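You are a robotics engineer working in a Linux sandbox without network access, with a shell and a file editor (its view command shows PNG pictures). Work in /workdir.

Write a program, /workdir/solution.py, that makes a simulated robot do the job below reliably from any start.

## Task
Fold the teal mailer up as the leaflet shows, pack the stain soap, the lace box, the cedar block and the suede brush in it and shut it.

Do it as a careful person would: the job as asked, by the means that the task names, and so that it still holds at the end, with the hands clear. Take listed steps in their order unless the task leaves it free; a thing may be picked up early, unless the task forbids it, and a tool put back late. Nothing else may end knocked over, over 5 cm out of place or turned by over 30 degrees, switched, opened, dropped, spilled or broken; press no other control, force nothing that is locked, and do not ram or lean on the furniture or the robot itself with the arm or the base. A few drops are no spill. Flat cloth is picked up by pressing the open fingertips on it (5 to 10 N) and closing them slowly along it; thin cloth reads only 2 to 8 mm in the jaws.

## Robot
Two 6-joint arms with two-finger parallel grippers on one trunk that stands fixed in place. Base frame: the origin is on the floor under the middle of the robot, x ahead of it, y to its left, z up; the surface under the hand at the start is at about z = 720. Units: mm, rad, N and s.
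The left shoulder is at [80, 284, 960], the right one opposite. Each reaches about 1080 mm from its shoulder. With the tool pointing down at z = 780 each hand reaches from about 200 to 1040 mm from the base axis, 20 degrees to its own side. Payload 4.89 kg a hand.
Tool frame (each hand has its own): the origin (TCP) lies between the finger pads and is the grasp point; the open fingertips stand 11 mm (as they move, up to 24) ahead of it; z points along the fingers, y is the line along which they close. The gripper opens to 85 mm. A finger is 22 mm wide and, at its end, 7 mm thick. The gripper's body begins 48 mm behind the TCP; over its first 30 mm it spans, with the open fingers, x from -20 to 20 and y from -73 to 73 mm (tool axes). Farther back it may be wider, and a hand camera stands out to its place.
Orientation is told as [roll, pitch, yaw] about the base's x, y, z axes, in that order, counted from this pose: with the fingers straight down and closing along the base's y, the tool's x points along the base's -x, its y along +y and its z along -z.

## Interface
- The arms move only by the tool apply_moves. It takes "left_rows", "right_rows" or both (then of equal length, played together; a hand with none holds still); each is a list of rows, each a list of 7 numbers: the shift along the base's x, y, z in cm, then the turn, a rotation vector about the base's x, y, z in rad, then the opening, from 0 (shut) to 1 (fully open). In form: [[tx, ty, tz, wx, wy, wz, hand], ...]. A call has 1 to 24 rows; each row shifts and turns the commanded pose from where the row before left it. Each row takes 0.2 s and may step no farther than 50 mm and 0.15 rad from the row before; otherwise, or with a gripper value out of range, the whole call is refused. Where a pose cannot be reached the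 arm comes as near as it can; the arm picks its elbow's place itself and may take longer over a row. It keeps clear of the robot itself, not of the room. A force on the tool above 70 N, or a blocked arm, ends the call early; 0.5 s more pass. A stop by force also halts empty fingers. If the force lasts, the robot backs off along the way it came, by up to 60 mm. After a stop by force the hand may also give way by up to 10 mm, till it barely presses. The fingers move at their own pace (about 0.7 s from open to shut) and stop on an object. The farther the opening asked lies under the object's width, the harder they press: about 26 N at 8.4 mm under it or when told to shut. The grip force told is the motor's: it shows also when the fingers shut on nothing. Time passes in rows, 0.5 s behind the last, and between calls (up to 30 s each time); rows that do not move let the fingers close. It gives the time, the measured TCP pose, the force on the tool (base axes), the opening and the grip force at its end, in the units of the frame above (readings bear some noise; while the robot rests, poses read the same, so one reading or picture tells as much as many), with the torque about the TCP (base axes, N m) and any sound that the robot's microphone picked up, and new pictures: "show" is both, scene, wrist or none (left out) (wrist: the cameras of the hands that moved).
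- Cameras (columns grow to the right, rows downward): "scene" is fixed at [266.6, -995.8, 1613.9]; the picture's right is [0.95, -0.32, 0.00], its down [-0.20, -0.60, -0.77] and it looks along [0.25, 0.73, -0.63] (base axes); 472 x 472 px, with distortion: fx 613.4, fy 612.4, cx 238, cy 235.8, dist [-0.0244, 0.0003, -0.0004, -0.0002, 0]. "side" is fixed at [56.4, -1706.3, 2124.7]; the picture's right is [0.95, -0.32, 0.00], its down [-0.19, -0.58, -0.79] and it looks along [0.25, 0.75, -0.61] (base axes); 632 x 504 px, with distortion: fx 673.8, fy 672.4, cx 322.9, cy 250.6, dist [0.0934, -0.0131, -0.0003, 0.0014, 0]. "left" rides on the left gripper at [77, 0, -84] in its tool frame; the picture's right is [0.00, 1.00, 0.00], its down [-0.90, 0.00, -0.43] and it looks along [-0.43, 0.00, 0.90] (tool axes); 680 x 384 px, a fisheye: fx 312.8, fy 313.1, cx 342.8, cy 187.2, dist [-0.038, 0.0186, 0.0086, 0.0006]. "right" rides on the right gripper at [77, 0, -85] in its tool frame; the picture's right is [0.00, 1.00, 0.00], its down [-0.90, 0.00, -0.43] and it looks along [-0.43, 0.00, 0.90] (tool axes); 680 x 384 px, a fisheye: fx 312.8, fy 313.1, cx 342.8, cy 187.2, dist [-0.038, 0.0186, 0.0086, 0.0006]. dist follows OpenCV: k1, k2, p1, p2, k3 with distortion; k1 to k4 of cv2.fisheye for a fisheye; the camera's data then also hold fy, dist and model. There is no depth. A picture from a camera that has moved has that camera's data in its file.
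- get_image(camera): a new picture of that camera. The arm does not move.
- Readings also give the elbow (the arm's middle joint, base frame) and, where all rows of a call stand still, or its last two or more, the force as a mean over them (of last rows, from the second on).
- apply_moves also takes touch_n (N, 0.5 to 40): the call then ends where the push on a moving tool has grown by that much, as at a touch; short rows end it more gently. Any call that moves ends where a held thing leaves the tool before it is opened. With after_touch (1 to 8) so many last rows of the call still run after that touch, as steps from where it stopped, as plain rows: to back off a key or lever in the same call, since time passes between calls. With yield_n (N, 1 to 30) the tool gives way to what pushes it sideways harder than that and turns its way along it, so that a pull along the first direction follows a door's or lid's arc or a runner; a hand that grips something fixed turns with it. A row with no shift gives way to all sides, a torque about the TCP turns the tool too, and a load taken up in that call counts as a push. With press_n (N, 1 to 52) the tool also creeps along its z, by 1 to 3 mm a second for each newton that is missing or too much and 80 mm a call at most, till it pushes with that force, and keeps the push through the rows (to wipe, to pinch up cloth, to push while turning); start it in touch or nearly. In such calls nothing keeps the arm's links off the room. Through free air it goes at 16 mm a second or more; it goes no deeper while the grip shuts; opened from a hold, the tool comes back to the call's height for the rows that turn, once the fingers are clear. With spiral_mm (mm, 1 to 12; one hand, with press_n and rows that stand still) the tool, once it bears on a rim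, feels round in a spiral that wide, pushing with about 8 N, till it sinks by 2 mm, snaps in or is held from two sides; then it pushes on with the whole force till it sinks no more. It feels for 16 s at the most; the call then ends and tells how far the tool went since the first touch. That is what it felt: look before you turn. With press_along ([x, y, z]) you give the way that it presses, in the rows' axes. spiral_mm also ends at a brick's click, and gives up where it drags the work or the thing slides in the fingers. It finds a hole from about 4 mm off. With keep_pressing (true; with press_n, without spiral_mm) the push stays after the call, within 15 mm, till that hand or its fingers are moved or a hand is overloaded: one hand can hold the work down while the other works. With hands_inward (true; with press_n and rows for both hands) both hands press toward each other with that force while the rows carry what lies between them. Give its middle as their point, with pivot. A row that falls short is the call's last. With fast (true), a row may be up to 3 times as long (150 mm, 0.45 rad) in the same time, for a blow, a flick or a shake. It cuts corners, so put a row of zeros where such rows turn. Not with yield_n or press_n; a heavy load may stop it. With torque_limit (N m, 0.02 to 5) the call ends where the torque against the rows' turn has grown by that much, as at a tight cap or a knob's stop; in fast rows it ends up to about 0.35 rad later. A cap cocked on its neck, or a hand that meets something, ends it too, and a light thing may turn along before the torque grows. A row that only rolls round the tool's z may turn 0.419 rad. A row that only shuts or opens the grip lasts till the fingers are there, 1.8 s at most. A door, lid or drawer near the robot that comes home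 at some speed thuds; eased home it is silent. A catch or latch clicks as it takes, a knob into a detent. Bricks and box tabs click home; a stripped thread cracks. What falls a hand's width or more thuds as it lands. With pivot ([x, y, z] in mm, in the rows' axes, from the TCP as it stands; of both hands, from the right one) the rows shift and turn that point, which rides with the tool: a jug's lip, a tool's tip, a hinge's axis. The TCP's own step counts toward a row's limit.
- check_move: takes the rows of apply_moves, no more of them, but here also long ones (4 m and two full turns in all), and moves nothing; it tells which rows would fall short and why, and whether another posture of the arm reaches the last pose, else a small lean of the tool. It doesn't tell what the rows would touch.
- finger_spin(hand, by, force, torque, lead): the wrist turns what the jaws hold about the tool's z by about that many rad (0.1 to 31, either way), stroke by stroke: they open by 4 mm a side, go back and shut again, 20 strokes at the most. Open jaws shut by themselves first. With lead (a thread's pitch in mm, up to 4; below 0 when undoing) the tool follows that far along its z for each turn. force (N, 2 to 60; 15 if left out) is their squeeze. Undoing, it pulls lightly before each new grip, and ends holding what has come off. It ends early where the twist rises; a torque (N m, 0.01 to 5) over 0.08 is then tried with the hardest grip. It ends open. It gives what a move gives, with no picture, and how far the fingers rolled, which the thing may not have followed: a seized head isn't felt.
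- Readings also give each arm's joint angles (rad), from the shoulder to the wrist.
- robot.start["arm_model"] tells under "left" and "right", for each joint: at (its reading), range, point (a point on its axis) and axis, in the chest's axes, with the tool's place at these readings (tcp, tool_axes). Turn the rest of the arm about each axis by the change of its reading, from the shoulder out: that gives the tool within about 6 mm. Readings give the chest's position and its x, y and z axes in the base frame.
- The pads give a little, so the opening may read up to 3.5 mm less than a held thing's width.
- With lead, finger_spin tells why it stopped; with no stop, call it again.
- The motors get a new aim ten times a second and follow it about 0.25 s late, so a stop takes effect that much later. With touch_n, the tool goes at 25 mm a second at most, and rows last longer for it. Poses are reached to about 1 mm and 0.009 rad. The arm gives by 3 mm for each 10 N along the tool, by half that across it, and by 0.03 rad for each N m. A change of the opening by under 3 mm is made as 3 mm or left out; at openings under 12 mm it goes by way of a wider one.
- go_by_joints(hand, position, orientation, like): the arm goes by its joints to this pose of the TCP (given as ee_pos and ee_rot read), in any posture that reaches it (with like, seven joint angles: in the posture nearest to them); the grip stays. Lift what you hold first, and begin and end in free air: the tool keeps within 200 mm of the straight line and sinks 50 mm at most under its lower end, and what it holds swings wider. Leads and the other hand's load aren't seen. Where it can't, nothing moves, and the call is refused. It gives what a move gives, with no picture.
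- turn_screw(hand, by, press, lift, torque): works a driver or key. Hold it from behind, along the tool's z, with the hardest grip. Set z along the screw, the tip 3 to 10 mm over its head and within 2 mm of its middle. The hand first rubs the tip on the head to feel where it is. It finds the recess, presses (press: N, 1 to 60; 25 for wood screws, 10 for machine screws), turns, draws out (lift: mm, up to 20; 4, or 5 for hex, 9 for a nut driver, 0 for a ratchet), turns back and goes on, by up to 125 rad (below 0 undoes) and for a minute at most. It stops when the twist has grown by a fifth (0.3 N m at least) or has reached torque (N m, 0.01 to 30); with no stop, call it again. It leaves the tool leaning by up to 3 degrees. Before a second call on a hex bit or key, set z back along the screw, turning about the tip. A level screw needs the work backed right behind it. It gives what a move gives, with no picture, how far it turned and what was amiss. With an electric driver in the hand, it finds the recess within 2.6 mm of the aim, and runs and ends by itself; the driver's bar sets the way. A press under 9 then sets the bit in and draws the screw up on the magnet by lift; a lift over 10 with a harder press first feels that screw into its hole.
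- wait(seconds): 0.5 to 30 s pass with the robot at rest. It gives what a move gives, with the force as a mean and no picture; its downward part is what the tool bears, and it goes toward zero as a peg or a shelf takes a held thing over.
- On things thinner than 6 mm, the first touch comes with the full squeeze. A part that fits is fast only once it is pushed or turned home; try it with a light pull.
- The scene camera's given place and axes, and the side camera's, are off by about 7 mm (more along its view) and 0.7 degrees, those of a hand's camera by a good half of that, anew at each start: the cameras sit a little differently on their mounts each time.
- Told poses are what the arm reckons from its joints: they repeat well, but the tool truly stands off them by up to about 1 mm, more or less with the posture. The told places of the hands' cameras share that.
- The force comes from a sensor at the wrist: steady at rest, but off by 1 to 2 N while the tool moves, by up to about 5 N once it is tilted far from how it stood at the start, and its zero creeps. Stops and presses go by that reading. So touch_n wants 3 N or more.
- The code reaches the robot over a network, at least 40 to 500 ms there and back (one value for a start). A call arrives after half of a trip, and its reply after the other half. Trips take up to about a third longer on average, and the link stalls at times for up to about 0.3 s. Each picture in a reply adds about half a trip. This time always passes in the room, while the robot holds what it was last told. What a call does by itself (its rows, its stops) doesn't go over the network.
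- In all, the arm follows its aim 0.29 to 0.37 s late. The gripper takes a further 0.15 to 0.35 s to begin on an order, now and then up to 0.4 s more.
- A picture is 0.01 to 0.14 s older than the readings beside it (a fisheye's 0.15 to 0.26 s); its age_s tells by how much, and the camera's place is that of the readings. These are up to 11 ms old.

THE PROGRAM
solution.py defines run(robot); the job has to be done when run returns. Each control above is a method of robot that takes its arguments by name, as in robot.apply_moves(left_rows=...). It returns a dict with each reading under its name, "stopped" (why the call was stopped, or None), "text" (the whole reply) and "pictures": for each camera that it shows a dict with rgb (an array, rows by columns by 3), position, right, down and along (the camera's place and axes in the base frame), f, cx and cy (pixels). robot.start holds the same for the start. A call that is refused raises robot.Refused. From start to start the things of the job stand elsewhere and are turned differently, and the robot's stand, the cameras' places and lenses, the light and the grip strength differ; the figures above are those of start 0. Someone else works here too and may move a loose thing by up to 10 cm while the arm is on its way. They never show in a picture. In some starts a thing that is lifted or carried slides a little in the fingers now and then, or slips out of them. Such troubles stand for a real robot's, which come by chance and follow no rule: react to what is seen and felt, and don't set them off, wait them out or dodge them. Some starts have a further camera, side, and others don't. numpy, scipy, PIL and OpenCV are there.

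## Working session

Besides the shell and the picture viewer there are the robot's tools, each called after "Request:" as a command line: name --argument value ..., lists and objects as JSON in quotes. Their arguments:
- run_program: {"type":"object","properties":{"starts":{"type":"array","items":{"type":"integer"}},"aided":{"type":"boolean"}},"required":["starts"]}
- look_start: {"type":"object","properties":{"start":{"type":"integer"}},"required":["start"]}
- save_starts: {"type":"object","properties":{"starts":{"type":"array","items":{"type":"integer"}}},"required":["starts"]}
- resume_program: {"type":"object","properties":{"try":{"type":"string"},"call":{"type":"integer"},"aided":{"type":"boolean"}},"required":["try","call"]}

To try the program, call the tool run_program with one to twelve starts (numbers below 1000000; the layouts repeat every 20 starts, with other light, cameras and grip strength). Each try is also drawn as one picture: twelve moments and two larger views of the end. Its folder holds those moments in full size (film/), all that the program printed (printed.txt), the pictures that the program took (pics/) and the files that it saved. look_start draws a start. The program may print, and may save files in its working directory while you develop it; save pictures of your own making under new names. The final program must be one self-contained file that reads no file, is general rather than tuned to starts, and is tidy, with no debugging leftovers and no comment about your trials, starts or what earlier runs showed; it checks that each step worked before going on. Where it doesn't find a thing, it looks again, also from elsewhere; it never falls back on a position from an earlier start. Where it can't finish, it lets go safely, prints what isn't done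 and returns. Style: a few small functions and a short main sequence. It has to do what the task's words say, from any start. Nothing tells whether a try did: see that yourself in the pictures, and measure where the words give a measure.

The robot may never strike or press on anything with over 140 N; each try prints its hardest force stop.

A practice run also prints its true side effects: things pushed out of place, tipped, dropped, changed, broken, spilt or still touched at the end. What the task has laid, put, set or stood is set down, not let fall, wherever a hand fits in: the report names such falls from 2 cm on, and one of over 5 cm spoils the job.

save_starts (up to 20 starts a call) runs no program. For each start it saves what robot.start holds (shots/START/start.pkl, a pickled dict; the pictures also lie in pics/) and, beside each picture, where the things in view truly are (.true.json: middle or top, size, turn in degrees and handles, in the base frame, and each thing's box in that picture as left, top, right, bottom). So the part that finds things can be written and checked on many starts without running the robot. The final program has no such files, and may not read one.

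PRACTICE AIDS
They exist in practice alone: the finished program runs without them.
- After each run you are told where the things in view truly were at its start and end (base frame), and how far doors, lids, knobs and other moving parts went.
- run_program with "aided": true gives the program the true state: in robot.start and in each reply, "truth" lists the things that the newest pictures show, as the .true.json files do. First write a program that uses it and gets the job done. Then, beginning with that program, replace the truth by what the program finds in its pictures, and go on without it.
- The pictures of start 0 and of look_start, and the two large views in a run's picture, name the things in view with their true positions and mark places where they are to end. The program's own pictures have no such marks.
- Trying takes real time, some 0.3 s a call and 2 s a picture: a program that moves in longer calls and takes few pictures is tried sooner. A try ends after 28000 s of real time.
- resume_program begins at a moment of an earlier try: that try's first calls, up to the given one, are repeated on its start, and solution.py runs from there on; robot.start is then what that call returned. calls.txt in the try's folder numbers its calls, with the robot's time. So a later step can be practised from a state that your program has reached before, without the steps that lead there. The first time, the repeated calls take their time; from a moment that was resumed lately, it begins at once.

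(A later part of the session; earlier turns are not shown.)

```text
truly, parts that move: teal mailer back wall turns from 90 (shut) to 0 (open) degrees: -0 at the start, -0 to 137.4 on the way, 91.3 at the end; teal mailer lid turns from 90 (shut) to 0 (open) degrees: -0 at the start, -35 to 91.1 on the way, 90.9 at the end; teal mailer left back ear turns from 90 (shut) to 0 (open) degrees: 0 at the start, -4.3 to 155 on the way, 89.5 at the end; teal mailer left lid wing turns from 90 (shut) to 0 (open) degrees: 0 at the start, 0 to 165.7 on the way, 93.8 at the end; teal mailer left outer wall turns from 90 (shut) to 0 (open) degrees: 0 at the start, 0 to 90.4 on the way, 89.5 at the end; teal mailer right back ear turns from 90 (shut) to 0 (open) degrees: 0 at the start, -4.3 to 157.8 on the way, 89.6 at the end; teal mailer left inner wall turns from 90 (shut) to 0 (open) degrees: 0 at the start, 0 to 128.2 on the way, 88 at the end; teal mailer left wall top turns from 90 (shut) to 0 (open) degrees: 0 at the start, -0.4 to 92.8 on the way, 91.3 at the end
The mailer is folded, packed and shut.

start 213: the program ran to its end; ended at 865 s after 466 calls; force stops 0; side effects: none; picture: runs/057_start213/film.png
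truly, at the start (base frame, mm): teal mailer middle [578.0, -114.0, 721.0], turned -118.0 degrees; stain soap middle [527.0, 296.0, 738.0], turned -85.0 degrees; teal mailer inside top [582.0, -116.0, 723.0], turned -118.0 degrees; lace box middle [601.0, 307.0, 737.0], turned -91.0 degrees; cedar block middle [675.0, 302.0, 737.0], turned -85.0 degrees; suede brush middle [749.0, 313.0, 737.0], turned -91.0 degrees; goods board middle [638.0, 305.0, 724.0], turned -88.0 degrees; teal mailer back wall middle [659.0, -156.0, 721.0], turned to -0.0 degrees (shut 90.0, open 0.0); teal mailer right outer wall middle [519.0, -227.0, 721.0], turned to 0.0 degrees (shut 90.0, open 0.0); teal mailer front wall middle [498.0, -73.0, 721.0], turned to 0.0 degrees (shut 90.0, open 0.0); teal mailer right back ear middle [601.0, -264.0, 721.0], turned to 0.0 degrees (shut 90.0, open 0.0); teal mailer right wall top middle [504.0, -256.0, 721.0], turned to 0.0 degrees (shut 90.0, open 0.0); teal mailer left outer wall middle [637.0, -1.0, 721.0], turned to 0.0 degrees (shut 90.0, open 0.0); teal mailer left back ear middle [714.0, -47.0, 721.0], turned to 0.0 degrees (shut 90.0, open 0.0); teal mailer right front ear middle [443.0, -181.0, 721.0], turned to -0.0 degrees (shut 90.0, open 0.0); teal mailer lid middle [737.0, -197.0, 721.0], turned to 0.0 degrees (shut 90.0, open 0.0)
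truly, at the end (base frame, mm): teal mailer middle [554.0, -82.0, 721.0], turned -91.0 degrees; stain soap middle [584.0, -119.0, 732.0], turned -91.0 degrees; teal mailer inside top [558.0, -82.0, 723.0], turned -91.0 degrees; lace box middle [527.0, -117.0, 731.0], turned -92.0 degrees; cedar block middle [527.0, -44.0, 731.0], turned -91.0 degrees; suede brush middle [586.0, -43.0, 731.0], turned -91.0 degrees; teal mailer right wall top middle [552.0, -178.0, 780.0], turned to 88.8 degrees (shut 90.0, open 0.0); teal mailer left wall top middle [556.0, 13.0, 779.0], turned to 90.7 degrees (shut 90.0, open 0.0); teal mailer left front ear middle [521.0, 14.0, 750.0], turned to 89.5 degrees (shut 90.0, open 0.0); teal mailer right front ear middle [517.0, -177.0, 750.0], turned to 89.5 degrees (shut 90.0, open 0.0); teal mailer right lid wing middle [552.0, -167.0, 756.0], turned to 96.9 degrees (shut 90.0, open 0.0); teal mailer right outer wall middle [552.0, -181.0, 751.0], turned to 89.5 degrees (shut 90.0, open 0.0); teal mailer left lid wing middle [556.0, 3.0, 756.0], turned to 95.0 degrees (shut 90.0, open 0.0); teal mailer left outer wall middle [556.0, 16.0, 751.0], turned to 89.5 degrees (shut 90.0, open 0.0); teal mailer right inner wall middle [552.0, -174.0, 751.0], turned to 90.5 degrees (shut 90.0, open 0.0); teal mailer left inner wall middle [556.0, 9.0, 751.0], turned to 88.5 degrees (shut 90.0, open 0.0)
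truly, parts that move: teal mailer back wall turns from 90 (shut) to 0 (open) degrees: -0 at the start, -0 to 138.6 on the way, 91.2 at the end; teal mailer right outer wall turns from 90 (shut) to 0 (open) degrees: 0 at the start, 0 to 90.5 on the way, 89.5 at the end; teal mailer front wall turns from 90 (shut) to 0 (open) degrees: 0 at the start, 0 to 133.5 on the way, 89.2 at the end; teal mailer right back ear turns from 90 (shut) to 0 (open) degrees: 0 at the start, -6.2 to 156.2 on the way, 89.5 at the end; teal mailer right wall top turns from 90 (shut) to 0 (open) degrees: 0 at the start, 0 to 90.1 on the way, 88.8 at the end; teal mailer left outer wall turns from 90 (shut) to 0 (open) degrees: 0 at the start, 0 to 90.4 on the way, 89.5 at the end; teal mailer left back ear turns from 90 (shut) to 0 (open) degrees: 0 at the start, -6.2 to 155.9 on the way, 89.5 at the end; teal mailer right front ear turns from 90 (shut) to 0 (open) degrees: -0 at the start, -0 to 160.5 on the way, 89.5 at the end
front_wall: the panel slipped off the fingers
The mailer is folded, packed and shut.

start 216: the program ran to its end; ended at 951 s after 497 calls; force stops 0; side effects: none; picture: runs/057_start216/film.png
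truly, at the start (base frame, mm): teal mailer middle [565.0, 46.0, 721.0], turned -81.0 degrees; stain soap middle [596.0, 380.0, 738.0], turned -105.0 degrees; teal mailer inside top [569.0, 46.0, 723.0], turned -81.0 degrees; lace box middle [669.0, 364.0, 737.0], turned -111.0 degrees; cedar block middle [737.0, 334.0, 737.0], turned -105.0 degrees; suede brush middle [810.0, 318.0, 737.0], turned -111.0 degrees; teal mailer right outer wall middle [585.0, -80.0, 721.0], turned to 0.0 degrees (shut 90.0, open 0.0); teal mailer back wall middle [655.0, 59.0, 721.0], turned to -0.0 degrees (shut 90.0, open 0.0); teal mailer right back ear middle [672.0, -62.0, 721.0], turned to 0.0 degrees (shut 90.0, open 0.0); teal mailer right wall top middle [590.0, -112.0, 721.0], turned to 0.0 degrees (shut 90.0, open 0.0); teal mailer front wall middle [476.0, 32.0, 721.0], turned to 0.0 degrees (shut 90.0, open 0.0); teal mailer right front ear middle [496.0, -89.0, 721.0], turned to -0.0 degrees (shut 90.0, open 0.0); teal mailer right inner wall middle [595.0, -144.0, 721.0], turned to 0.0 degrees (shut 90.0, open 0.0); teal mailer lid middle [743.0, 73.0, 721.0], turned to 0.0 degrees (shut 90.0, open 0.0); teal mailer right lid wing middle [761.0, -34.0, 721.0], turned to 0.0 degrees (shut 90.0, open 0.0); teal mailer left outer wall middle [546.0, 172.0, 721.0], turned to 0.0 degrees (shut 90.0, open 0.0)
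truly, at the end (base frame, mm): teal mailer middle [554.0, -83.0, 721.0], turned -92.0 degrees; stain soap middle [584.0, -120.0, 732.0], turned -88.0 degrees; lace box middle [526.0, -119.0, 731.0], turned -92.0 degrees; cedar block middle [525.0, -47.0, 731.0], turned -92.0 degrees; suede brush middle [585.0, -45.0, 731.0], turned -92.0 degrees; teal mailer left wall top middle [557.0, 12.0, 780.0], turned to 87.8 degrees (shut 90.0, open 0.0); teal mailer right wall top middle [551.0, -178.0, 779.0], turned to 90.9 degrees (shut 90.0, open 0.0); teal mailer left front ear middle [522.0, 13.0, 750.0], turned to 89.5 degrees (shut 90.0, open 0.0); teal mailer right front ear middle [516.0, -177.0, 750.0], turned to 89.5 degrees (shut 90.0, open 0.0); teal mailer left lid wing middle [556.0, 2.0, 756.0], turned to 95.4 degrees (shut 90.0, open 0.0); teal mailer left outer wall middle [557.0, 16.0, 751.0], turned to 89.5 degrees (shut 90.0, open 0.0); teal mailer right lid wing middle [551.0, -168.0, 756.0], turned to 94.7 degrees (shut 90.0, open 0.0); teal mailer left inner wall middle [557.0, 9.0, 751.0], turned to 91.4 degrees (shut 90.0, open 0.0); teal mailer right outer wall middle [551.0, -181.0, 751.0], turned to 89.5 degrees (shut 90.0, open 0.0); teal mailer right inner wall middle [551.0, -174.0, 751.0], turned to 88.4 degrees (shut 90.0, open 0.0); teal mailer left back ear middle [590.0, 11.0, 749.0], turned to 89.6 degrees (shut 90.0, open 0.0)
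truly, parts that move: teal mailer right outer wall turns from 90 (shut) to 0 (open) degrees: 0 at the start, 0 to 90.6 on the way, 89.5 at the end; teal mailer back wall turns from 90 (shut) to 0 (open) degrees: -0 at the start, -0 to 137.2 on the way, 91.3 at the end; teal mailer right back ear turns from 90 (shut) to 0 (open) degrees: 0 at the start, -4.1 to 155.7 on the way, 89.6 at the end; teal mailer right wall top turns from 90 (shut) to 0 (open) degrees: 0 at the start, 0 to 92.3 on the way, 90.9 at the end; teal mailer front wall turns from 90 (shut) to 0 (open) degrees: 0 at the start, 0 to 134.1 on the way, 89.1 at the end; teal mailer right front ear turns from 90 (shut) to 0 (open) degrees: -0 at the start, -0.1 to 157.4 on the way, 89.5 at the end; teal mailer right inner wall turns from 90 (shut) to 0 (open) degrees: 0 at the start, 0 to 137.5 on the way, 88.4 at the end; teal mailer lid turns from 90 (shut) to 0 (open) degrees: 0 at the start, -36.3 to 91.2 on the way, 90.9 at the end
front_wall: the panel slipped off the fingers
pack: the stain soap slipped out of the fingers
The mailer is folded, packed and shut.

start 217: the program ran to its end; ended at 1037 s after 546 calls; force stops 0; side effects: none; picture: runs/057_start217/film.png
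truly, at the start (base frame, mm): teal mailer middle [501.0, -99.0, 721.0], turned -118.0 degrees; stain soap middle [448.0, 331.0, 738.0], turned -100.0 degrees; teal mailer inside top [504.0, -101.0, 723.0], turned -118.0 degrees; lace box middle [521.0, 322.0, 737.0], turned -106.0 degrees; cedar block middle [592.0, 298.0, 737.0], turned -100.0 degrees; suede brush middle [666.0, 289.0, 737.0], turned -106.0 degrees; teal mailer back wall middle [581.0, -142.0, 721.0], turned to -0.0 degrees (shut 90.0, open 0.0); teal mailer left back ear middle [638.0, -34.0, 721.0], turned to 0.0 degrees (shut 90.0, open 0.0); teal mailer left outer wall middle [562.0, 13.0, 721.0], turned to 0.0 degrees (shut 90.0, open 0.0); goods board middle [557.0, 310.0, 724.0], turned -103.0 degrees; teal mailer left wall top middle [577.0, 42.0, 721.0], turned to 0.0 degrees (shut 90.0, open 0.0); teal mailer front wall middle [422.0, -56.0, 721.0], turned to 0.0 degrees (shut 90.0, open 0.0); teal mailer lid middle [659.0, -184.0, 721.0], turned to -0.0 degrees (shut 90.0, open 0.0); teal mailer left lid wing middle [712.0, -90.0, 721.0], turned to 0.0 degrees (shut 90.0, open 0.0); teal mailer right back ear middle [521.0, -249.0, 721.0], turned to 0.0 degrees (shut 90.0, open 0.0); teal mailer left front ear middle [481.0, 51.0, 721.0], turned to -0.0 degrees (shut 90.0, open 0.0)
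truly, at the end (base frame, mm): teal mailer middle [550.0, -83.0, 721.0], turned -91.0 degrees; stain soap middle [579.0, -120.0, 732.0], turned -92.0 degrees; teal mailer inside top [554.0, -83.0, 723.0], turned -91.0 degrees; lace box middle [522.0, -119.0, 731.0], turned -94.0 degrees; cedar block middle [523.0, -46.0, 731.0], turned -92.0 degrees; suede brush middle [582.0, -45.0, 731.0], turned -92.0 degrees; teal mailer right wall top middle [548.0, -178.0, 779.0], turned to 90.5 degrees (shut 90.0, open 0.0); teal mailer left wall top middle [551.0, 13.0, 780.0], turned to 88.8 degrees (shut 90.0, open 0.0); teal mailer left front ear middle [517.0, 13.0, 750.0], turned to 89.5 degrees (shut 90.0, open 0.0); teal mailer right front ear middle [513.0, -177.0, 750.0], turned to 89.5 degrees (shut 90.0, open 0.0); teal mailer right lid wing middle [548.0, -168.0, 756.0], turned to 95.3 degrees (shut 90.0, open 0.0); teal mailer left lid wing middle [551.0, 2.0, 756.0], turned to 97.5 degrees (shut 90.0, open 0.0); teal mailer right outer wall middle [548.0, -181.0, 751.0], turned to 89.5 degrees (shut 90.0, open 0.0); teal mailer left outer wall middle [552.0, 16.0, 751.0], turned to 89.5 degrees (shut 90.0, open 0.0); teal mailer left inner wall middle [551.0, 9.0, 751.0], turned to 90.5 degrees (shut 90.0, open 0.0); teal mailer right inner wall middle [548.0, -174.0, 751.0], turned to 88.8 degrees (shut 90.0, open 0.0)
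truly, parts that move: teal mailer back wall turns from 90 (shut) to 0 (open) degrees: -0 at the start, -0 to 139.1 on the way, 91.2 at the end; teal mailer left back ear turns from 90 (shut) to 0 (open) degrees: 0 at the start, -6.8 to 157 on the way, 89.5 at the end; teal mailer left outer wall turns from 90 (shut) to 0 (open) degrees: 0 at the start, 0 to 90.4 on the way, 89.5 at the end; teal mailer left wall top turns from 90 (shut) to 0 (open) degrees: 0 at the start, -0.4 to 90.2 on the way, 88.8 at the end; teal mailer front wall turns from 90 (shut) to 0 (open) degrees: 0 at the start, 0 to 132 on the way, 89.2 at the end; teal mailer lid turns from 90 (shut) to 0 (open) degrees: -0 at the start, -33.9 to 91.1 on the way, 90.9 at the end; teal mailer left lid wing turns from 90 (shut) to 0 (open) degrees: 0 at the start, 0 to 170.3 on the way, 97.5 at the end; teal mailer right back ear turns from 90 (shut) to 0 (open) degrees: 0 at the start, -6.8 to 154.7 on the way, 89.5 at the end
front_wall: the panel slipped off the fingers
pack: the stain soap slipped out of the fingers
pack: there is no room for the fingers beside the stain soap
The mailer is folded, packed and shut.

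start 218: the program ran to its end; ended at 748 s after 434 calls; force stops 0; side effects: none; picture: runs/057_start218/film.png
truly, at the start (base frame, mm): teal mailer middle [341.0, -113.0, 721.0], turned -116.0 degrees; stain soap middle [384.0, 308.0, 738.0], turned -60.0 degrees; teal mailer inside top [345.0, -115.0, 723.0], turned -116.0 degrees; lace box middle [446.0, 349.0, 737.0], turned -66.0 degrees; cedar block middle [516.0, 376.0, 737.0], turned -60.0 degrees; suede brush middle [578.0, 416.0, 737.0], turned -66.0 degrees; teal mailer left back ear middle [476.0, -43.0, 721.0], turned to 0.0 degrees (shut 90.0, open 0.0); goods board middle [481.0, 362.0, 724.0], turned -63.0 degrees; teal mailer left lid wing middle [552.0, -96.0, 721.0], turned to 0.0 degrees (shut 90.0, open 0.0); leaflet middle [789.0, -66.0, 853.0], turned -90.0 degrees; teal mailer left inner wall middle [427.0, 59.0, 721.0], turned to 0.0 degrees (shut 90.0, open 0.0); teal mailer left wall top middle [412.0, 30.0, 721.0], turned to 0.0 degrees (shut 90.0, open 0.0); teal mailer left outer wall middle [398.0, 1.0, 721.0], turned to 0.0 degrees (shut 90.0, open 0.0); teal mailer lid middle [502.0, -193.0, 721.0], turned to 0.0 degrees (shut 90.0, open 0.0); teal mailer back wall middle [423.0, -153.0, 721.0], turned to -0.0 degrees (shut 90.0, open 0.0); teal mailer tuck flap middle [579.0, -230.0, 721.0], turned to -0.0 degrees (shut 90.0, open 0.0)
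truly, at the end (base frame, mm): teal mailer middle [483.0, -82.0, 721.0], turned -91.0 degrees; stain soap middle [512.0, -120.0, 732.0], turned -91.0 degrees; teal mailer inside top [487.0, -82.0, 723.0], turned -91.0 degrees; lace box middle [455.0, -118.0, 731.0], turned -91.0 degrees; cedar block middle [456.0, -45.0, 731.0], turned -91.0 degrees; suede brush middle [515.0, -44.0, 731.0], turned -91.0 degrees; teal mailer right wall top middle [481.0, -177.0, 780.0], turned to 90.4 degrees (shut 90.0, open 0.0); teal mailer left wall top middle [485.0, 13.0, 779.0], turned to 92.1 degrees (shut 90.0, open 0.0); teal mailer left front ear middle [450.0, 14.0, 750.0], turned to 89.5 degrees (shut 90.0, open 0.0); teal mailer right front ear middle [446.0, -177.0, 750.0], turned to 89.5 degrees (shut 90.0, open 0.0); teal mailer left lid wing middle [484.0, 3.0, 756.0], turned to 93.4 degrees (shut 90.0, open 0.0); teal mailer right lid wing middle [481.0, -167.0, 756.0], turned to 96.9 degrees (shut 90.0, open 0.0); teal mailer right outer wall middle [481.0, -181.0, 751.0], turned to 89.5 degrees (shut 90.0, open 0.0); teal mailer left outer wall middle [485.0, 16.0, 751.0], turned to 89.5 degrees (shut 90.0, open 0.0); teal mailer right inner wall middle [481.0, -174.0, 751.0], turned to 88.9 degrees (shut 90.0, open 0.0); teal mailer left inner wall middle [485.0, 9.0, 751.0], turned to 87.2 degrees (shut 90.0, open 0.0)
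truly, parts that move: teal mailer left back ear turns from 90 (shut) to 0 (open) degrees: 0 at the start, -4.9 to 153.8 on the way, 89.5 at the end; teal mailer left lid wing turns from 90 (shut) to 0 (open) degrees: 0 at the start, -1.5 to 164.9 on the way, 93.4 at the end; teal mailer left inner wall turns from 90 (shut) to 0 (open) degrees: 0 at the start, 0 to 127.5 on the way, 87.2 at the end; teal mailer left wall top turns from 90 (shut) to 0 (open) degrees: 0 at the start, -0.4 to 93.7 on the way, 92.1 at the end; teal mailer left outer wall turns from 90 (shut) to 0 (open) degrees: 0 at the start, 0 to 90.4 on the way, 89.5 at the end; teal mailer lid turns from 90 (shut) to 0 (open) degrees: 0 at the start, -35.5 to 91.1 on the way, 91 at the end; teal mailer back wall turns from 90 (shut) to 0 (open) degrees: -0 at the start, -0.1 to 137.7 on the way, 91.2 at the end; teal mailer tuck flap turns from 90 (shut) to 0 (open) degrees: -0 at the start, -0 to 112.5 on the way, 88.6 at the end
The mailer is folded, packed and shut.

start 219: the program ran to its end; ended at 797 s after 431 calls; force stops 0; side effects: none; picture: runs/057_start219/film.png
truly, at the start (base frame, mm): teal mailer middle [438.0, -106.0, 721.0], turned -129.0 degrees; stain soap middle [539.0, 186.0, 738.0], turned -15.0 degrees; teal mailer inside top [441.0, -108.0, 723.0], turned -129.0 degrees; lace box middle [554.0, 259.0, 737.0], turned -21.0 degrees; cedar block middle [584.0, 327.0, 737.0], turned -15.0 degrees; suede brush middle [599.0, 400.0, 737.0], turned -21.0 degrees; teal mailer back wall middle [509.0, -162.0, 721.0], turned to -0.0 degrees (shut 90.0, open 0.0); teal mailer lid middle [579.0, -217.0, 721.0], turned to 0.0 degrees (shut 90.0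, open 0.0); teal mailer left back ear middle [584.0, -66.0, 721.0], turned to 0.0 degrees (shut 90.0, open 0.0); teal mailer left lid wing middle [647.0, -134.0, 721.0], turned to 0.0 degrees (shut 90.0, open 0.0); teal mailer left outer wall middle [518.0, -6.0, 721.0], turned to 0.0 degrees (shut 90.0, open 0.0); teal mailer right back ear middle [432.0, -257.0, 721.0], turned to 0.0 degrees (shut 90.0, open 0.0); teal mailer left wall top middle [538.0, 19.0, 721.0], turned to 0.0 degrees (shut 90.0, open 0.0); teal mailer right lid wing middle [512.0, -303.0, 721.0], turned to 0.0 degrees (shut 90.0, open 0.0); teal mailer tuck flap middle [645.0, -271.0, 721.0], turned to -0.0 degrees (shut 90.0, open 0.0); teal mailer left inner wall middle [558.0, 44.0, 721.0], turned to 0.0 degrees (shut 90.0, open 0.0)
truly, at the end (base frame, mm): teal mailer middle [509.0, -182.0, 721.0], turned -91.0 degrees; stain soap middle [536.0, -221.0, 732.0], turned -92.0 degrees; teal mailer inside top [513.0, -182.0, 723.0], turned -91.0 degrees; lace box middle [482.0, -220.0, 731.0], turned -93.0 degrees; cedar block middle [483.0, -144.0, 731.0], turned -92.0 degrees; suede brush middle [542.0, -144.0, 731.0], turned -92.0 degrees; teal mailer left wall top middle [511.0, -87.0, 779.0], turned to 92.3 degrees (shut 90.0, open 0.0); teal mailer right wall top middle [507.0, -278.0, 779.0], turned to 90.9 degrees (shut 90.0, open 0.0); teal mailer left front ear middle [476.0, -87.0, 750.0], turned to 89.5 degrees (shut 90.0, open 0.0); teal mailer right front ear middle [472.0, -277.0, 750.0], turned to 89.5 degrees (shut 90.0, open 0.0); teal mailer left lid wing middle [510.0, -97.0, 756.0], turned to 95.0 degrees (shut 90.0, open 0.0); teal mailer left outer wall middle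 [511.0, -84.0, 751.0], turned to 89.5 degrees (shut 90.0, open 0.0); teal mailer right lid wing middle [507.0, -268.0, 756.0], turned to 94.9 degrees (shut 90.0, open 0.0); teal mailer right outer wall middle [507.0, -281.0, 751.0], turned to 89.5 degrees (shut 90.0, open 0.0); teal mailer left inner wall middle [511.0, -91.0, 751.0], turned to 87.0 degrees (shut 90.0, open 0.0); teal mailer right inner wall middle [507.0, -274.0, 751.0], turned to 88.4 degrees (shut 90.0, open 0.0)
truly, parts that move: teal mailer back wall turns from 90 (shut) to 0 (open) degrees: -0 at the start, -0 to 138 on the way, 91.3 at the end; teal mailer lid turns from 90 (shut) to 0 (open) degrees: 0 at the start, -38.3 to 91 on the way, 90.9 at the end; teal mailer left back ear turns from 90 (shut) to 0 (open) degrees: 0 at the start, -5.2 to 156.8 on the way, 89.5 at the end; teal mailer left lid wing turns from 90 (shut) to 0 (open) degrees: 0 at the start, -0.2 to 166.5 on the way, 95 at the end; teal mailer left outer wall turns from 90 (shut) to 0 (open) degrees: 0 at the start, 0 to 90.4 on the way, 89.5 at the end; teal mailer right back ear turns from 90 (shut) to 0 (open) degrees: 0 at the start, -5.2 to 155 on the way, 89.6 at the end; teal mailer left wall top turns from 90 (shut) to 0 (open) degrees: 0 at the start, -0.4 to 93.8 on the way, 92.3 at the end; teal mailer right lid wing turns from 90 (shut) to 0 (open) degrees: 0 at the start, 0 to 168.1 on the way, 94.9 at the end
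The mailer is folded, packed and shut.

start 220: the program ran to its end; ended at 965 s after 440 calls; force stops 0; side effects: none; picture: runs/057_start220/film.png
truly, at the start (base frame, mm): teal mailer middle [518.0, -115.0, 721.0], turned -133.0 degrees; stain soap middle [448.0, 166.0, 738.0], turned -85.0 degrees; teal mailer inside top [521.0, -117.0, 723.0], turned -133.0 degrees; lace box middle [522.0, 176.0, 737.0], turned -91.0 degrees; cedar block middle [596.0, 170.0, 737.0], turned -85.0 degrees; suede brush middle [670.0, 180.0, 737.0], turned -91.0 degrees; teal mailer tuck flap middle [713.0, -294.0, 721.0], turned to -0.0 degrees (shut 90.0, open 0.0); teal mailer lid middle [651.0, -236.0, 721.0], turned to 0.0 degrees (shut 90.0, open 0.0); teal mailer right lid wing middle [578.0, -317.0, 721.0], turned to 0.0 degrees (shut 90.0, open 0.0); teal mailer left lid wing middle [725.0, -157.0, 721.0], turned to 0.0 degrees (shut 90.0, open 0.0); teal mailer back wall middle [585.0, -176.0, 721.0], turned to -0.0 degrees (shut 90.0, open 0.0); teal mailer right back ear middle [501.0, -265.0, 721.0], turned to 0.0 degrees (shut 90.0, open 0.0); leaflet middle [917.0, -105.0, 853.0], turned -78.0 degrees; teal mailer left back ear middle [667.0, -85.0, 721.0], turned to 0.0 degrees (shut 90.0, open 0.0); goods board middle [559.0, 173.0, 724.0], turned -88.0 degrees; teal mailer right outer wall middle [432.0, -209.0, 721.0], turned to 0.0 degrees (shut 90.0, open 0.0)
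truly, at the end (base frame, mm): teal mailer middle [544.0, -206.0, 721.0], turned -90.0 degrees; stain soap middle [570.0, -245.0, 732.0], turned -90.0 degrees; teal mailer inside top [548.0, -206.0, 723.0], turned -90.0 degrees; lace box middle [515.0, -245.0, 731.0], turned -92.0 degrees; cedar block middle [515.0, -171.0, 731.0], turned -90.0 degrees; suede brush middle [575.0, -167.0, 731.0], turned -90.0 degrees; teal mailer right wall top middle [544.0, -302.0, 780.0], turned to 89.0 degrees (shut 90.0, open 0.0); teal mailer left wall top middle [544.0, -111.0, 780.0], turned to 90.3 degrees (shut 90.0, open 0.0); teal mailer right front ear middle [509.0, -302.0, 750.0], turned to 89.5 degrees (shut 90.0, open 0.0); teal mailer left front ear middle [509.0, -111.0, 750.0], turned to 89.5 degrees (shut 90.0, open 0.0); teal mailer right lid wing middle [543.0, -291.0, 756.0], turned to 95.7 degrees (shut 90.0, open 0.0); teal mailer left lid wing middle [544.0, -121.0, 756.0], turned to 94.8 degrees (shut 90.0, open 0.0); teal mailer right outer wall middle [544.0, -305.0, 751.0], turned to 89.5 degrees (shut 90.0, open 0.0); teal mailer left outer wall middle [544.0, -108.0, 751.0], turned to 89.5 degrees (shut 90.0, open 0.0); teal mailer right inner wall middle [544.0, -298.0, 751.0], turned to 90.3 degrees (shut 90.0, open 0.0); teal mailer left inner wall middle [544.0, -115.0, 751.0], turned to 89.0 degrees (shut 90.0, open 0.0)
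truly, parts that move: teal mailer tuck flap turns from 90 (shut) to 0 (open) degrees: -0 at the start, -0 to 114 on the way, 88.7 at the end; teal mailer lid turns from 90 (shut) to 0 (open) degrees: 0 at the start, -37.8 to 91.1 on the way, 90.9 at the end; teal mailer right lid wing turns from 90 (shut) to 0 (open) degrees: 0 at the start, 0 to 168.1 on the way, 95.7 at the end; teal mailer left lid wing turns from 90 (shut) to 0 (open) degrees: 0 at the start, 0 to 166.2 on the way, 94.8 at the end; teal mailer back wall turns from 90 (shut) to 0 (open) degrees: -0 at the start, -0 to 138.2 on the way, 91.3 at the end; teal mailer right back ear turns from 90 (shut) to 0 (open) degrees: 0 at the start, -5.5 to 157.6 on the way, 89.6 at the end; teal mailer left back ear turns from 90 (shut) to 0 (open) degrees: 0 at the start, -5.5 to 157.5 on the way, 89.5 at the end; teal mailer right outer wall turns from 90 (shut) to 0 (open) degrees: 0 at the start, 0 to 90.5 on the way, 89.5 at the end
The mailer is folded, packed and shut.

start 223: the program ran to its end; ended at 876 s after 434 calls; force stops 0; side effects: none; picture: runs/057_start223/film.png
truly, at the start (base frame, mm): teal mailer middle [408.0, -33.0, 721.0], turned -117.0 degrees; stain soap middle [382.0, 301.0, 738.0], turned -2.0 degrees; teal mailer inside top [411.0, -35.0, 723.0], turned -117.0 degrees; lace box middle [381.0, 375.0, 737.0], turned -8.0 degrees; cedar block middle [396.0, 448.0, 737.0], turned -2.0 degrees; suede brush middle [395.0, 522.0, 737.0], turned -8.0 degrees; goods board middle [388.0, 412.0, 724.0], turned -5.0 degrees; teal mailer left back ear middle [543.0, 34.0, 721.0], turned to 0.0 degrees (shut 90.0, open 0.0); teal mailer left lid wing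 middle [618.0, -20.0, 721.0], turned to 0.0 degrees (shut 90.0, open 0.0); leaflet middle [793.0, -45.0, 853.0], turned -91.0 degrees; teal mailer left outer wall middle [467.0, 80.0, 721.0], turned to 0.0 degrees (shut 90.0, open 0.0); teal mailer left wall top middle [481.0, 109.0, 721.0], turned to 0.0 degrees (shut 90.0, open 0.0); teal mailer left inner wall middle [496.0, 137.0, 721.0], turned to 0.0 degrees (shut 90.0, open 0.0); teal mailer back wall middle [488.0, -75.0, 721.0], turned to -0.0 degrees (shut 90.0, open 0.0); teal mailer lid middle [567.0, -116.0, 721.0], turned to 0.0 degrees (shut 90.0, open 0.0); teal mailer left front ear middle [385.0, 116.0, 721.0], turned to -0.0 degrees (shut 90.0, open 0.0)
truly, at the end (base frame, mm): teal mailer middle [475.0, -84.0, 721.0], turned -90.0 degrees; stain soap middle [506.0, -120.0, 732.0], turned -91.0 degrees; teal mailer inside top [479.0, -84.0, 723.0], turned -90.0 degrees; lace box middle [447.0, -121.0, 731.0], turned -90.0 degrees; teal mailer right wall top middle [475.0, -179.0, 779.0], turned to 90.8 degrees (shut 90.0, open 0.0); teal mailer left wall top middle [476.0, 12.0, 780.0], turned to 90.2 degrees (shut 90.0, open 0.0); teal mailer left front ear middle [441.0, 12.0, 750.0], turned to 89.5 degrees (shut 90.0, open 0.0); teal mailer right front ear middle [440.0, -179.0, 750.0], turned to 89.5 degrees (shut 90.0, open 0.0); teal mailer right lid wing middle [474.0, -169.0, 756.0], turned to 95.1 degrees (shut 90.0, open 0.0); teal mailer left lid wing middle [475.0, 1.0, 756.0], turned to 95.1 degrees (shut 90.0, open 0.0); teal mailer right outer wall middle [475.0, -182.0, 751.0], turned to 89.5 degrees (shut 90.0, open 0.0); teal mailer left outer wall middle [476.0, 15.0, 751.0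], turned to 89.5 degrees (shut 90.0, open 0.0); teal mailer right inner wall middle [475.0, -175.0, 751.0], turned to 88.5 degrees (shut 90.0, open 0.0); teal mailer left inner wall middle [476.0, 8.0, 751.0], turned to 89.1 degrees (shut 90.0, open 0.0); teal mailer right back ear middle [508.0, -179.0, 749.0], turned to 89.6 degrees (shut 90.0, open 0.0); teal mailer left back ear middle [509.0, 11.0, 749.0], turned to 89.6 degrees (shut 90.0, open 0.0)
truly, parts that move: teal mailer left back ear turns from 90 (shut) to 0 (open) degrees: 0 at the start, -4.3 to 156 on the way, 89.6 at the end; teal mailer left lid wing turns from 90 (shut) to 0 (open) degrees: 0 at the start, 0 to 167.2 on the way, 95.1 at the end; teal mailer left outer wall turns from 90 (shut) to 0 (open) degrees: 0 at the start, 0 to 90.4 on the way, 89.5 at the end; teal mailer left wall top turns from 90 (shut) to 0 (open) degrees: 0 at the start, -0.4 to 91.6 on the way, 90.2 at the end; teal mailer left inner wall turns from 90 (shut) to 0 (open) degrees: 0 at the start, 0 to 128.2 on the way, 89.1 at the end; teal mailer back wall turns from 90 (shut) to 0 (open) degrees: -0 at the start, -0 to 137.4 on the way, 91.3 at the end; teal mailer lid turns from 90 (shut) to 0 (open) degrees: 0 at the start, -34.6 to 91.1 on the way, 90.9 at the end; teal mailer left front ear turns from 90 (shut) to 0 (open) degrees: -0 at the start, -1.3 to 159.5 on the way, 89.5 at the end
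The mailer is folded, packed and shut.

start 226: the program ran to its end; ended at 871 s after 490 calls; force stops 0; side effects: none; picture: runs/057_start226/film.png
truly, at the start (base frame, mm): teal mailer middle [641.0, -176.0, 721.0], turned -93.0 degrees; stain soap middle [678.0, 164.0, 738.0], turned 19.0 degrees; teal mailer inside top [645.0, -176.0, 723.0], turned -93.0 degrees; lace box middle [649.0, 233.0, 737.0], turned 13.0 degrees; cedar block middle [636.0, 306.0, 737.0], turned 19.0 degrees; suede brush middle [608.0, 375.0, 737.0], turned 13.0 degrees; teal mailer left front ear middle [557.0, -50.0, 721.0], turned to -0.0 degrees (shut 90.0, open 0.0); teal mailer front wall middle [551.0, -172.0, 721.0], turned to 0.0 degrees (shut 90.0, open 0.0); teal mailer left outer wall middle [647.0, -48.0, 721.0], turned to 0.0 degrees (shut 90.0, open 0.0); teal mailer left wall top middle [648.0, -16.0, 721.0], turned to 0.0 degrees (shut 90.0, open 0.0); teal mailer left inner wall middle [650.0, 16.0, 721.0], turned to 0.0 degrees (shut 90.0, open 0.0); teal mailer left back ear middle [736.0, -58.0, 721.0], turned to 0.0 degrees (shut 90.0, open 0.0); teal mailer back wall middle [731.0, -180.0, 721.0], turned to -0.0 degrees (shut 90.0, open 0.0); goods board middle [643.0, 269.0, 724.0], turned 16.0 degrees; teal mailer right front ear middle [546.0, -294.0, 721.0], turned to -0.0 degrees (shut 90.0, open 0.0); teal mailer right outer wall middle [635.0, -303.0, 721.0], turned to 0.0 degrees (shut 90.0, open 0.0)
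truly, at the end (base frame, mm): teal mailer middle [549.0, -213.0, 721.0], turned -92.0 degrees; stain soap middle [576.0, -249.0, 732.0], turned 88.0 degrees; teal mailer inside top [553.0, -213.0, 723.0], turned -92.0 degrees; lace box middle [523.0, -247.0, 731.0], turned -94.0 degrees; cedar block middle [524.0, -172.0, 731.0], turned -92.0 degrees; suede brush middle [582.0, -173.0, 731.0], turned -92.0 degrees; teal mailer left wall top middle [552.0, -118.0, 780.0], turned to 90.2 degrees (shut 90.0, open 0.0); teal mailer right wall top middle [546.0, -308.0, 780.0], turned to 90.0 degrees (shut 90.0, open 0.0); teal mailer left front ear middle [518.0, -117.0, 750.0], turned to 89.5 degrees (shut 90.0, open 0.0); teal mailer right front ear middle [511.0, -307.0, 750.0], turned to 89.5 degrees (shut 90.0, open 0.0); teal mailer left lid wing middle [552.0, -128.0, 756.0], turned to 94.6 degrees (shut 90.0, open 0.0); teal mailer left outer wall middle [552.0, -114.0, 751.0], turned to 89.5 degrees (shut 90.0, open 0.0); teal mailer right lid wing middle [546.0, -298.0, 756.0], turned to 95.1 degrees (shut 90.0, open 0.0); teal mailer right outer wall middle [546.0, -311.0, 751.0], turned to 89.5 degrees (shut 90.0, open 0.0); teal mailer left inner wall middle [552.0, -121.0, 751.0], turned to 89.1 degrees (shut 90.0, open 0.0); teal mailer right inner wall middle [546.0, -304.0, 751.0], turned to 89.3 degrees (shut 90.0, open 0.0)
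truly, parts that move: teal mailer left front ear turns from 90 (shut) to 0 (open) degrees: -0 at the start, -0.6 to 160.9 on the way, 89.5 at the end; teal mailer front wall turns from 90 (shut) to 0 (open) degrees: 0 at the start, 0 to 134.4 on the way, 89.1 at the end; teal mailer left outer wall turns from 90 (shut) to 0 (open) degrees: 0 at the start, 0 to 90.4 on the way, 89.5 at the end; teal mailer left wall top turns from 90 (shut) to 0 (open) degrees: 0 at the start, -0.4 to 91.7 on the way, 90.2 at the end; teal mailer left inner wall turns from 90 (shut) to 0 (open) degrees: 0 at the start, 0 to 128.2 on the way, 89.1 at the end; teal mailer left back ear turns from 90 (shut) to 0 (open) degrees: 0 at the start, -3.2 to 155.9 on the way, 89.5 at the end; teal mailer back wall turns from 90 (shut) to 0 (open) degrees: -0 at the start, -0 to 136.6 on the way, 91.3 at the end; teal mailer right front ear turns from 90 (shut) to 0 (open) degrees: -0 at the start, -0.6 to 163.8 on the way, 89.5 at the end
pack: there is no room for the fingers beside the stain soap
The mailer is folded, packed and shut.

start 229: the program ran to its end; ended at 814 s after 456 calls; force stops 2, the hardest at 70 N; side effects: none; picture: runs/057_start229/film.png
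truly, at the start (base frame, mm): teal mailer middle [347.0, -114.0, 721.0], turned -76.0 degrees; stain soap middle [332.0, 294.0, 738.0], turned -105.0 degrees; teal mailer inside top [351.0, -113.0, 723.0], turned -76.0 degrees; lace box middle [405.0, 278.0, 737.0], turned -111.0 degrees; cedar block middle [472.0, 247.0, 737.0], turned -105.0 degrees; suede brush middle [545.0, 232.0, 737.0], turned -111.0 degrees; leaflet middle [757.0, -22.0, 853.0], turned -82.0 degrees; teal mailer right lid wing middle [549.0, -176.0, 721.0], turned to 0.0 degrees (shut 90.0, open 0.0); teal mailer tuck flap middle [604.0, -51.0, 721.0], turned to -0.0 degrees (shut 90.0, open 0.0); teal mailer lid middle [522.0, -71.0, 721.0], turned to -0.0 degrees (shut 90.0, open 0.0); teal mailer right back ear middle [463.0, -211.0, 721.0], turned to 0.0 degrees (shut 90.0, open 0.0); goods board middle [438.0, 263.0, 724.0], turned -108.0 degrees; teal mailer back wall middle [436.0, -92.0, 721.0], turned to -0.0 degrees (shut 90.0, open 0.0); teal mailer left lid wing middle [497.0, 34.0, 721.0], turned to 0.0 degrees (shut 90.0, open 0.0); teal mailer right outer wall middle [378.0, -238.0, 721.0], turned to 0.0 degrees (shut 90.0, open 0.0); teal mailer right wall top middle [386.0, -269.0, 721.0], turned to 0.0 degrees (shut 90.0, open 0.0)
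truly, at the end (base frame, mm): teal mailer middle [480.0, -123.0, 721.0], turned -90.0 degrees; stain soap middle [509.0, -160.0, 732.0], turned -91.0 degrees; teal mailer inside top [484.0, -123.0, 723.0], turned -90.0 degrees; lace box middle [453.0, -160.0, 731.0], turned -91.0 degrees; cedar block middle [451.0, -84.0, 731.0], turned -90.0 degrees; suede brush middle [511.0, -80.0, 731.0], turned -90.0 degrees; teal mailer left wall top middle [481.0, -28.0, 779.0], turned to 90.6 degrees (shut 90.0, open 0.0); teal mailer right wall top middle [480.0, -218.0, 780.0], turned to 86.5 degrees (shut 90.0, open 0.0); teal mailer left front ear middle [446.0, -27.0, 750.0], turned to 89.5 degrees (shut 90.0, open 0.0); teal mailer right front ear middle [445.0, -218.0, 750.0], turned to 89.5 degrees (shut 90.0, open 0.0); teal mailer left lid wing middle [481.0, -37.0, 756.0], turned to 93.7 degrees (shut 90.0, open 0.0); teal mailer left outer wall middle [481.0, -24.0, 751.0], turned to 89.5 degrees (shut 90.0, open 0.0); teal mailer right lid wing middle [480.0, -208.0, 756.0], turned to 95.9 degrees (shut 90.0, open 0.0); teal mailer right outer wall middle [480.0, -221.0, 751.0], turned to 89.5 degrees (shut 90.0, open 0.0); teal mailer left inner wall middle [481.0, -31.0, 751.0], turned to 88.7 degrees (shut 90.0, open 0.0); teal mailer right inner wall middle [480.0, -214.0, 751.0], turned to 92.7 degrees (shut 90.0, open 0.0)
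truly, parts that move: teal mailer right lid wing turns from 90 (shut) to 0 (open) degrees: 0 at the start, 0 to 169.2 on the way, 95.9 at the end; teal mailer tuck flap turns from 90 (shut) to 0 (open) degrees: -0 at the start, -0 to 112.7 on the way, 88.6 at the end; teal mailer lid turns from 90 (shut) to 0 (open) degrees: -0 at the start, -36.2 to 91.1 on the way, 90.9 at the end; teal mailer right back ear turns from 90 (shut) to 0 (open) degrees: 0 at the start, -5.3 to 157.5 on the way, 89.6 at the end; teal mailer back wall turns from 90 (shut) to 0 (open) degrees: -0 at the start, -0 to 138 on the way, 91.2 at the end; teal mailer left lid wing turns from 90 (shut) to 0 (open) degrees: 0 at the start, 0 to 165 on the way, 93.7 at the end; teal mailer right outer wall turns from 90 (shut) to 0 (open) degrees: 0 at the start, 0 to 90.5 on the way, 89.5 at the end; teal mailer right wall top turns from 90 (shut) to 0 (open) degrees: 0 at the start, 0 to 87.9 on the way, 86.5 at the end
pack: the suede brush is not where it was
The mailer is folded, packed and shut.
```

```bash
cd /workdir; cat runs/057_start205/printed.txt | cut -c1-200; ls runs/057_start205/pics/*.png | xargs -n1 basename | tr '\n' ' '; cat tools/mont.py
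```

```text
front_wall: the panel slipped off the fingers
pack: the lace box slipped out of the fingers
pack: the cedar block slipped out of the fingers
The mailer is folded, packed and shut.
000_left.png 000_right.png 000_scene.png 000_side.png 003_left.png 004_right.png 008_left.png 009_right.png 012_left.png 013_right.png 032_left.png 033_right.png 076_left.png 077_right.png 088_left.png 089_right.png 129_left.png 130_right.png 148_left.png 149_right.png 159_left.png 160_right.png 178_left.png 179_right.png 198_left.png 199_right.png 263_left.png 264_right.png 310_left.png 311_right.png 326_left.png 327_right.png 341_left.png 342_right.png 357_left.png 358_right.png 364_left.png 367_left.png 370_left.png 377_left.png 379_right.png 389_left.png 394_left.png 397_left.png 400_left.png 407_left.png 410_right.png 416_left.png 417_right.png 421_left.png 436_left.png 437_right.png 441_left.png 446_left.png 449_left.png 452_left.png 460_left.png 462_right.png 468_left.png 469_right.png 473_left.png 489_left.png 490_right.png 494_left.png 509_left.png 510_right.png 514_left.png 529_left.png 530_right.png 534_left.png 549_left.png 550_right.png 554_left.png 568_left.png 569_right.png 573_left.png 578_left.png 582_left.png 585_left.png 592_left.png 594_right.png 603_left.png 606_left.png 607_right.png 641_left.png 642_right.png import sys
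from PIL import Image,ImageDraw
out=sys.argv[1]; nc=int(sys.argv[2]); sc=float(sys.argv[3]); fs=sys.argv[4:]
ims=[Image.open(f).convert('RGB') for f in fs]
ims=[i.resize((int(i.width*sc),int(i.height*sc)),Image.LANCZOS) for i in ims]
w=max(i.width for i in ims);h=max(i.height for i in ims)
M=Image.new('RGB',(w*nc,h*((len(ims)+nc-1)//nc)))
for i,im in enumerate(ims):
    ImageDraw.Draw(im).text((3,3),fs[i].split('/')[-1],fill=(255,0,0))
    M.paste(im,(w*(i%nc),h*(i//nc)))
M.save(out)
```

View /workdir/runs/057_start205/film.png

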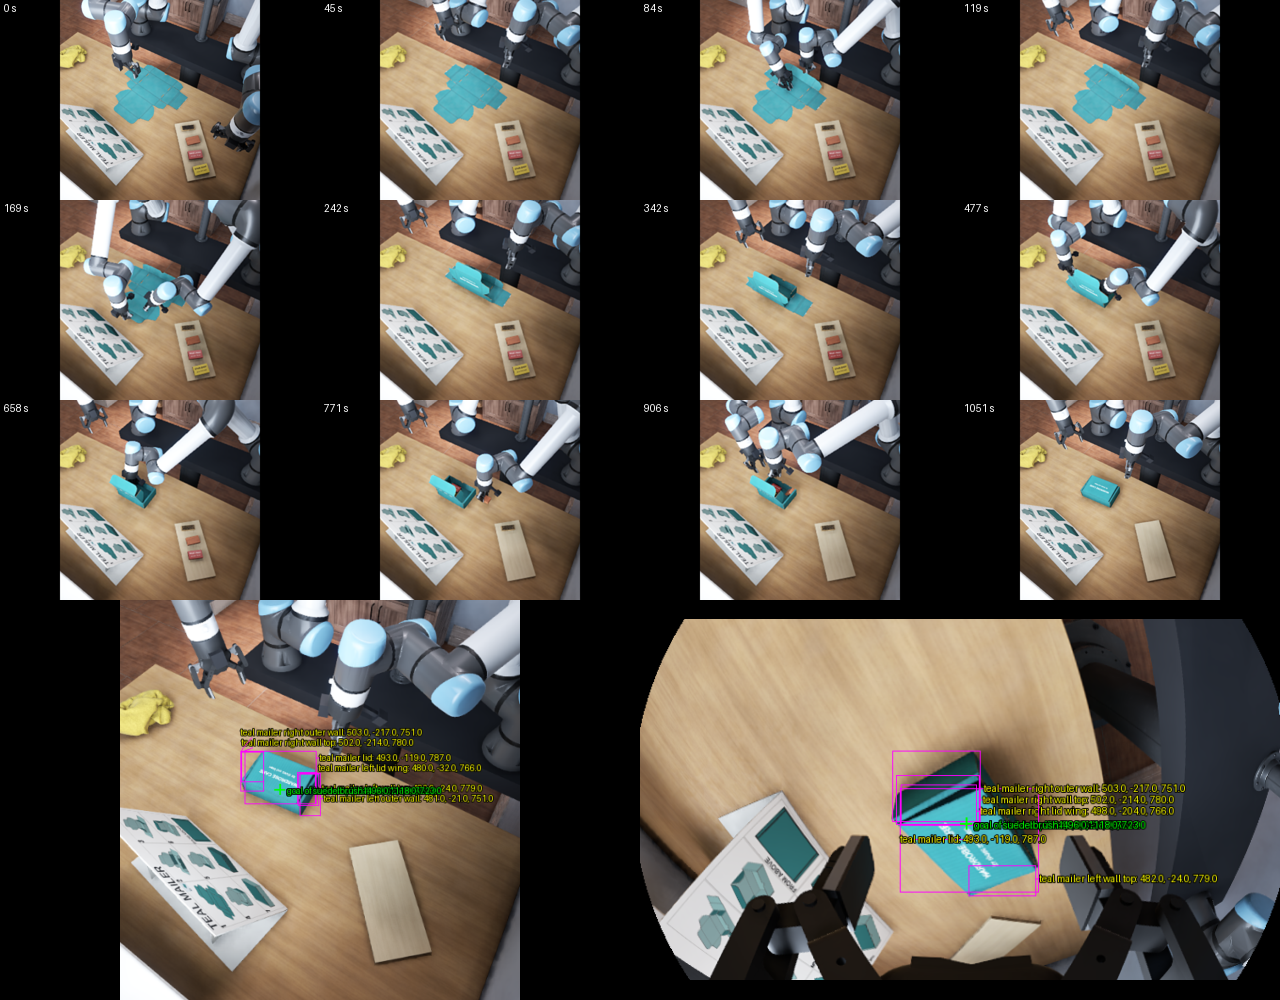

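```bash
cd /workdir/runs/057_start205/pics && python3 /workdir/tools/mont.py /tmp/a.png 4 0.6 389_left.png 407_left.png 421_left.png 441_left.png 460_left.png 473_left.png 494_left.png 514_left.png 534_left.png 554_left.png 573_left.png 603_left.png; awk '$1>=595' ../calls.txt | tr '\n' ';'
```

```text
(no output)
```

View /tmp/a.png

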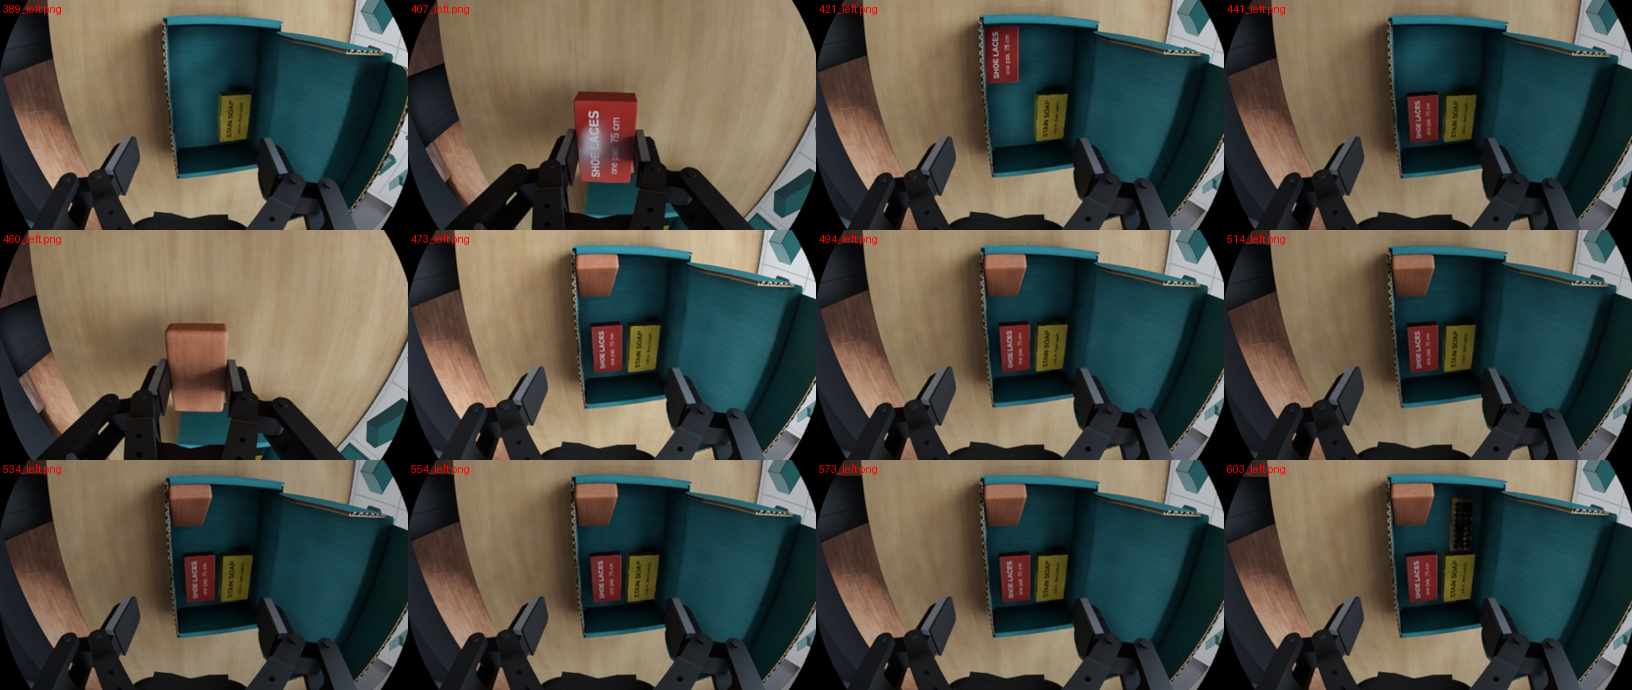

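```bash
cd /workdir/runs/057_start205/pics && python3 - <<'EOF'
import cv2,numpy as np
def c(n,x0,y0,x1,y1,k): return cv2.resize(cv2.imread(n+'.png')[y0:y1,x0:x1],None,fx=k,fy=k,interpolation=cv2.INTER_CUBIC)
a=np.hstack([c('473_left',240,0,480,200,2),c('469_right',200,60,440,260,2),c('468_left',240,60,480,260,2)])
b=np.hstack([c('421_left',240,0,480,200,2),c('642_right',200,60,440,260,2),c('641_left',240,60,480,260,2)])
cv2.imwrite('/tmp/a.png',np.vstack([a,b]))
EOF
awk '$1>=410 && $1<=460' ../calls.txt | tr '\n' ';' | sed 's/ s apply_moves//g'; echo; tail -42 ../calls.txt | tr '\n' ';' | sed 's/ s apply_moves//g'
```

```text
410 772.3 s wait;411 772.5 s get_image;412 773.8 s wait;413 773.9 s get_image;414 777.4;415 778.4;416 780.0;417 782.7;418 783.9 s wait;419 784.0 s get_image;420 784.3 s get_image;421 786.9;422 788.7;423 789.9 s wait;424 790.1 s get_image;425 794.9;426 795.9;427 799.1;428 800.1;429 801.8;430 802.8;431 804.0;432 805.6;433 807.8;434 809.9;435 811.5;436 812.5;437 815.1;438 816.3 s wait;439 816.4 s get_image;440 816.7 s get_image;441 819.3;442 821.1;443 822.3 s wait;444 822.5 s get_image;445 826.5;446 827.5;447 830.2;448 831.3;449 832.3;450 833.3;451 834.6;452 836.2;453 838.4;454 840.5;455 842.1;456 844.0;457 845.6;458 846.8 s wait;459 847.0 s get_image;460 847.2 s get_image;
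547 986.8;548 988.6;549 989.8 s wait;550 990.0 s get_image;551 992.2;552 993.4 s wait;553 993.5 s get_image;554 993.8 s get_image;555 997.4;556 998.5;557 1000.5;558 1001.5;559 1003.3;560 1008.6;561 1014.2;562 1015.3;563 1016.3;564 1018.0;565 1019.0;566 1020.1;567 1021.1;568 1023.0;569 1025.2;570 1026.2;571 1029.1;572 1031.6;573 1033.2;574 1035.1;575 1036.1;576 1037.1;577 1039.1;578 1040.2;579 1041.2;580 1042.2;581 1043.2;582 1044.4;583 1045.6;584 1047.2;585 1048.8;586 1050.0 s wait;587 1050.2 s get_image;588 1050.5 s get_image;
```

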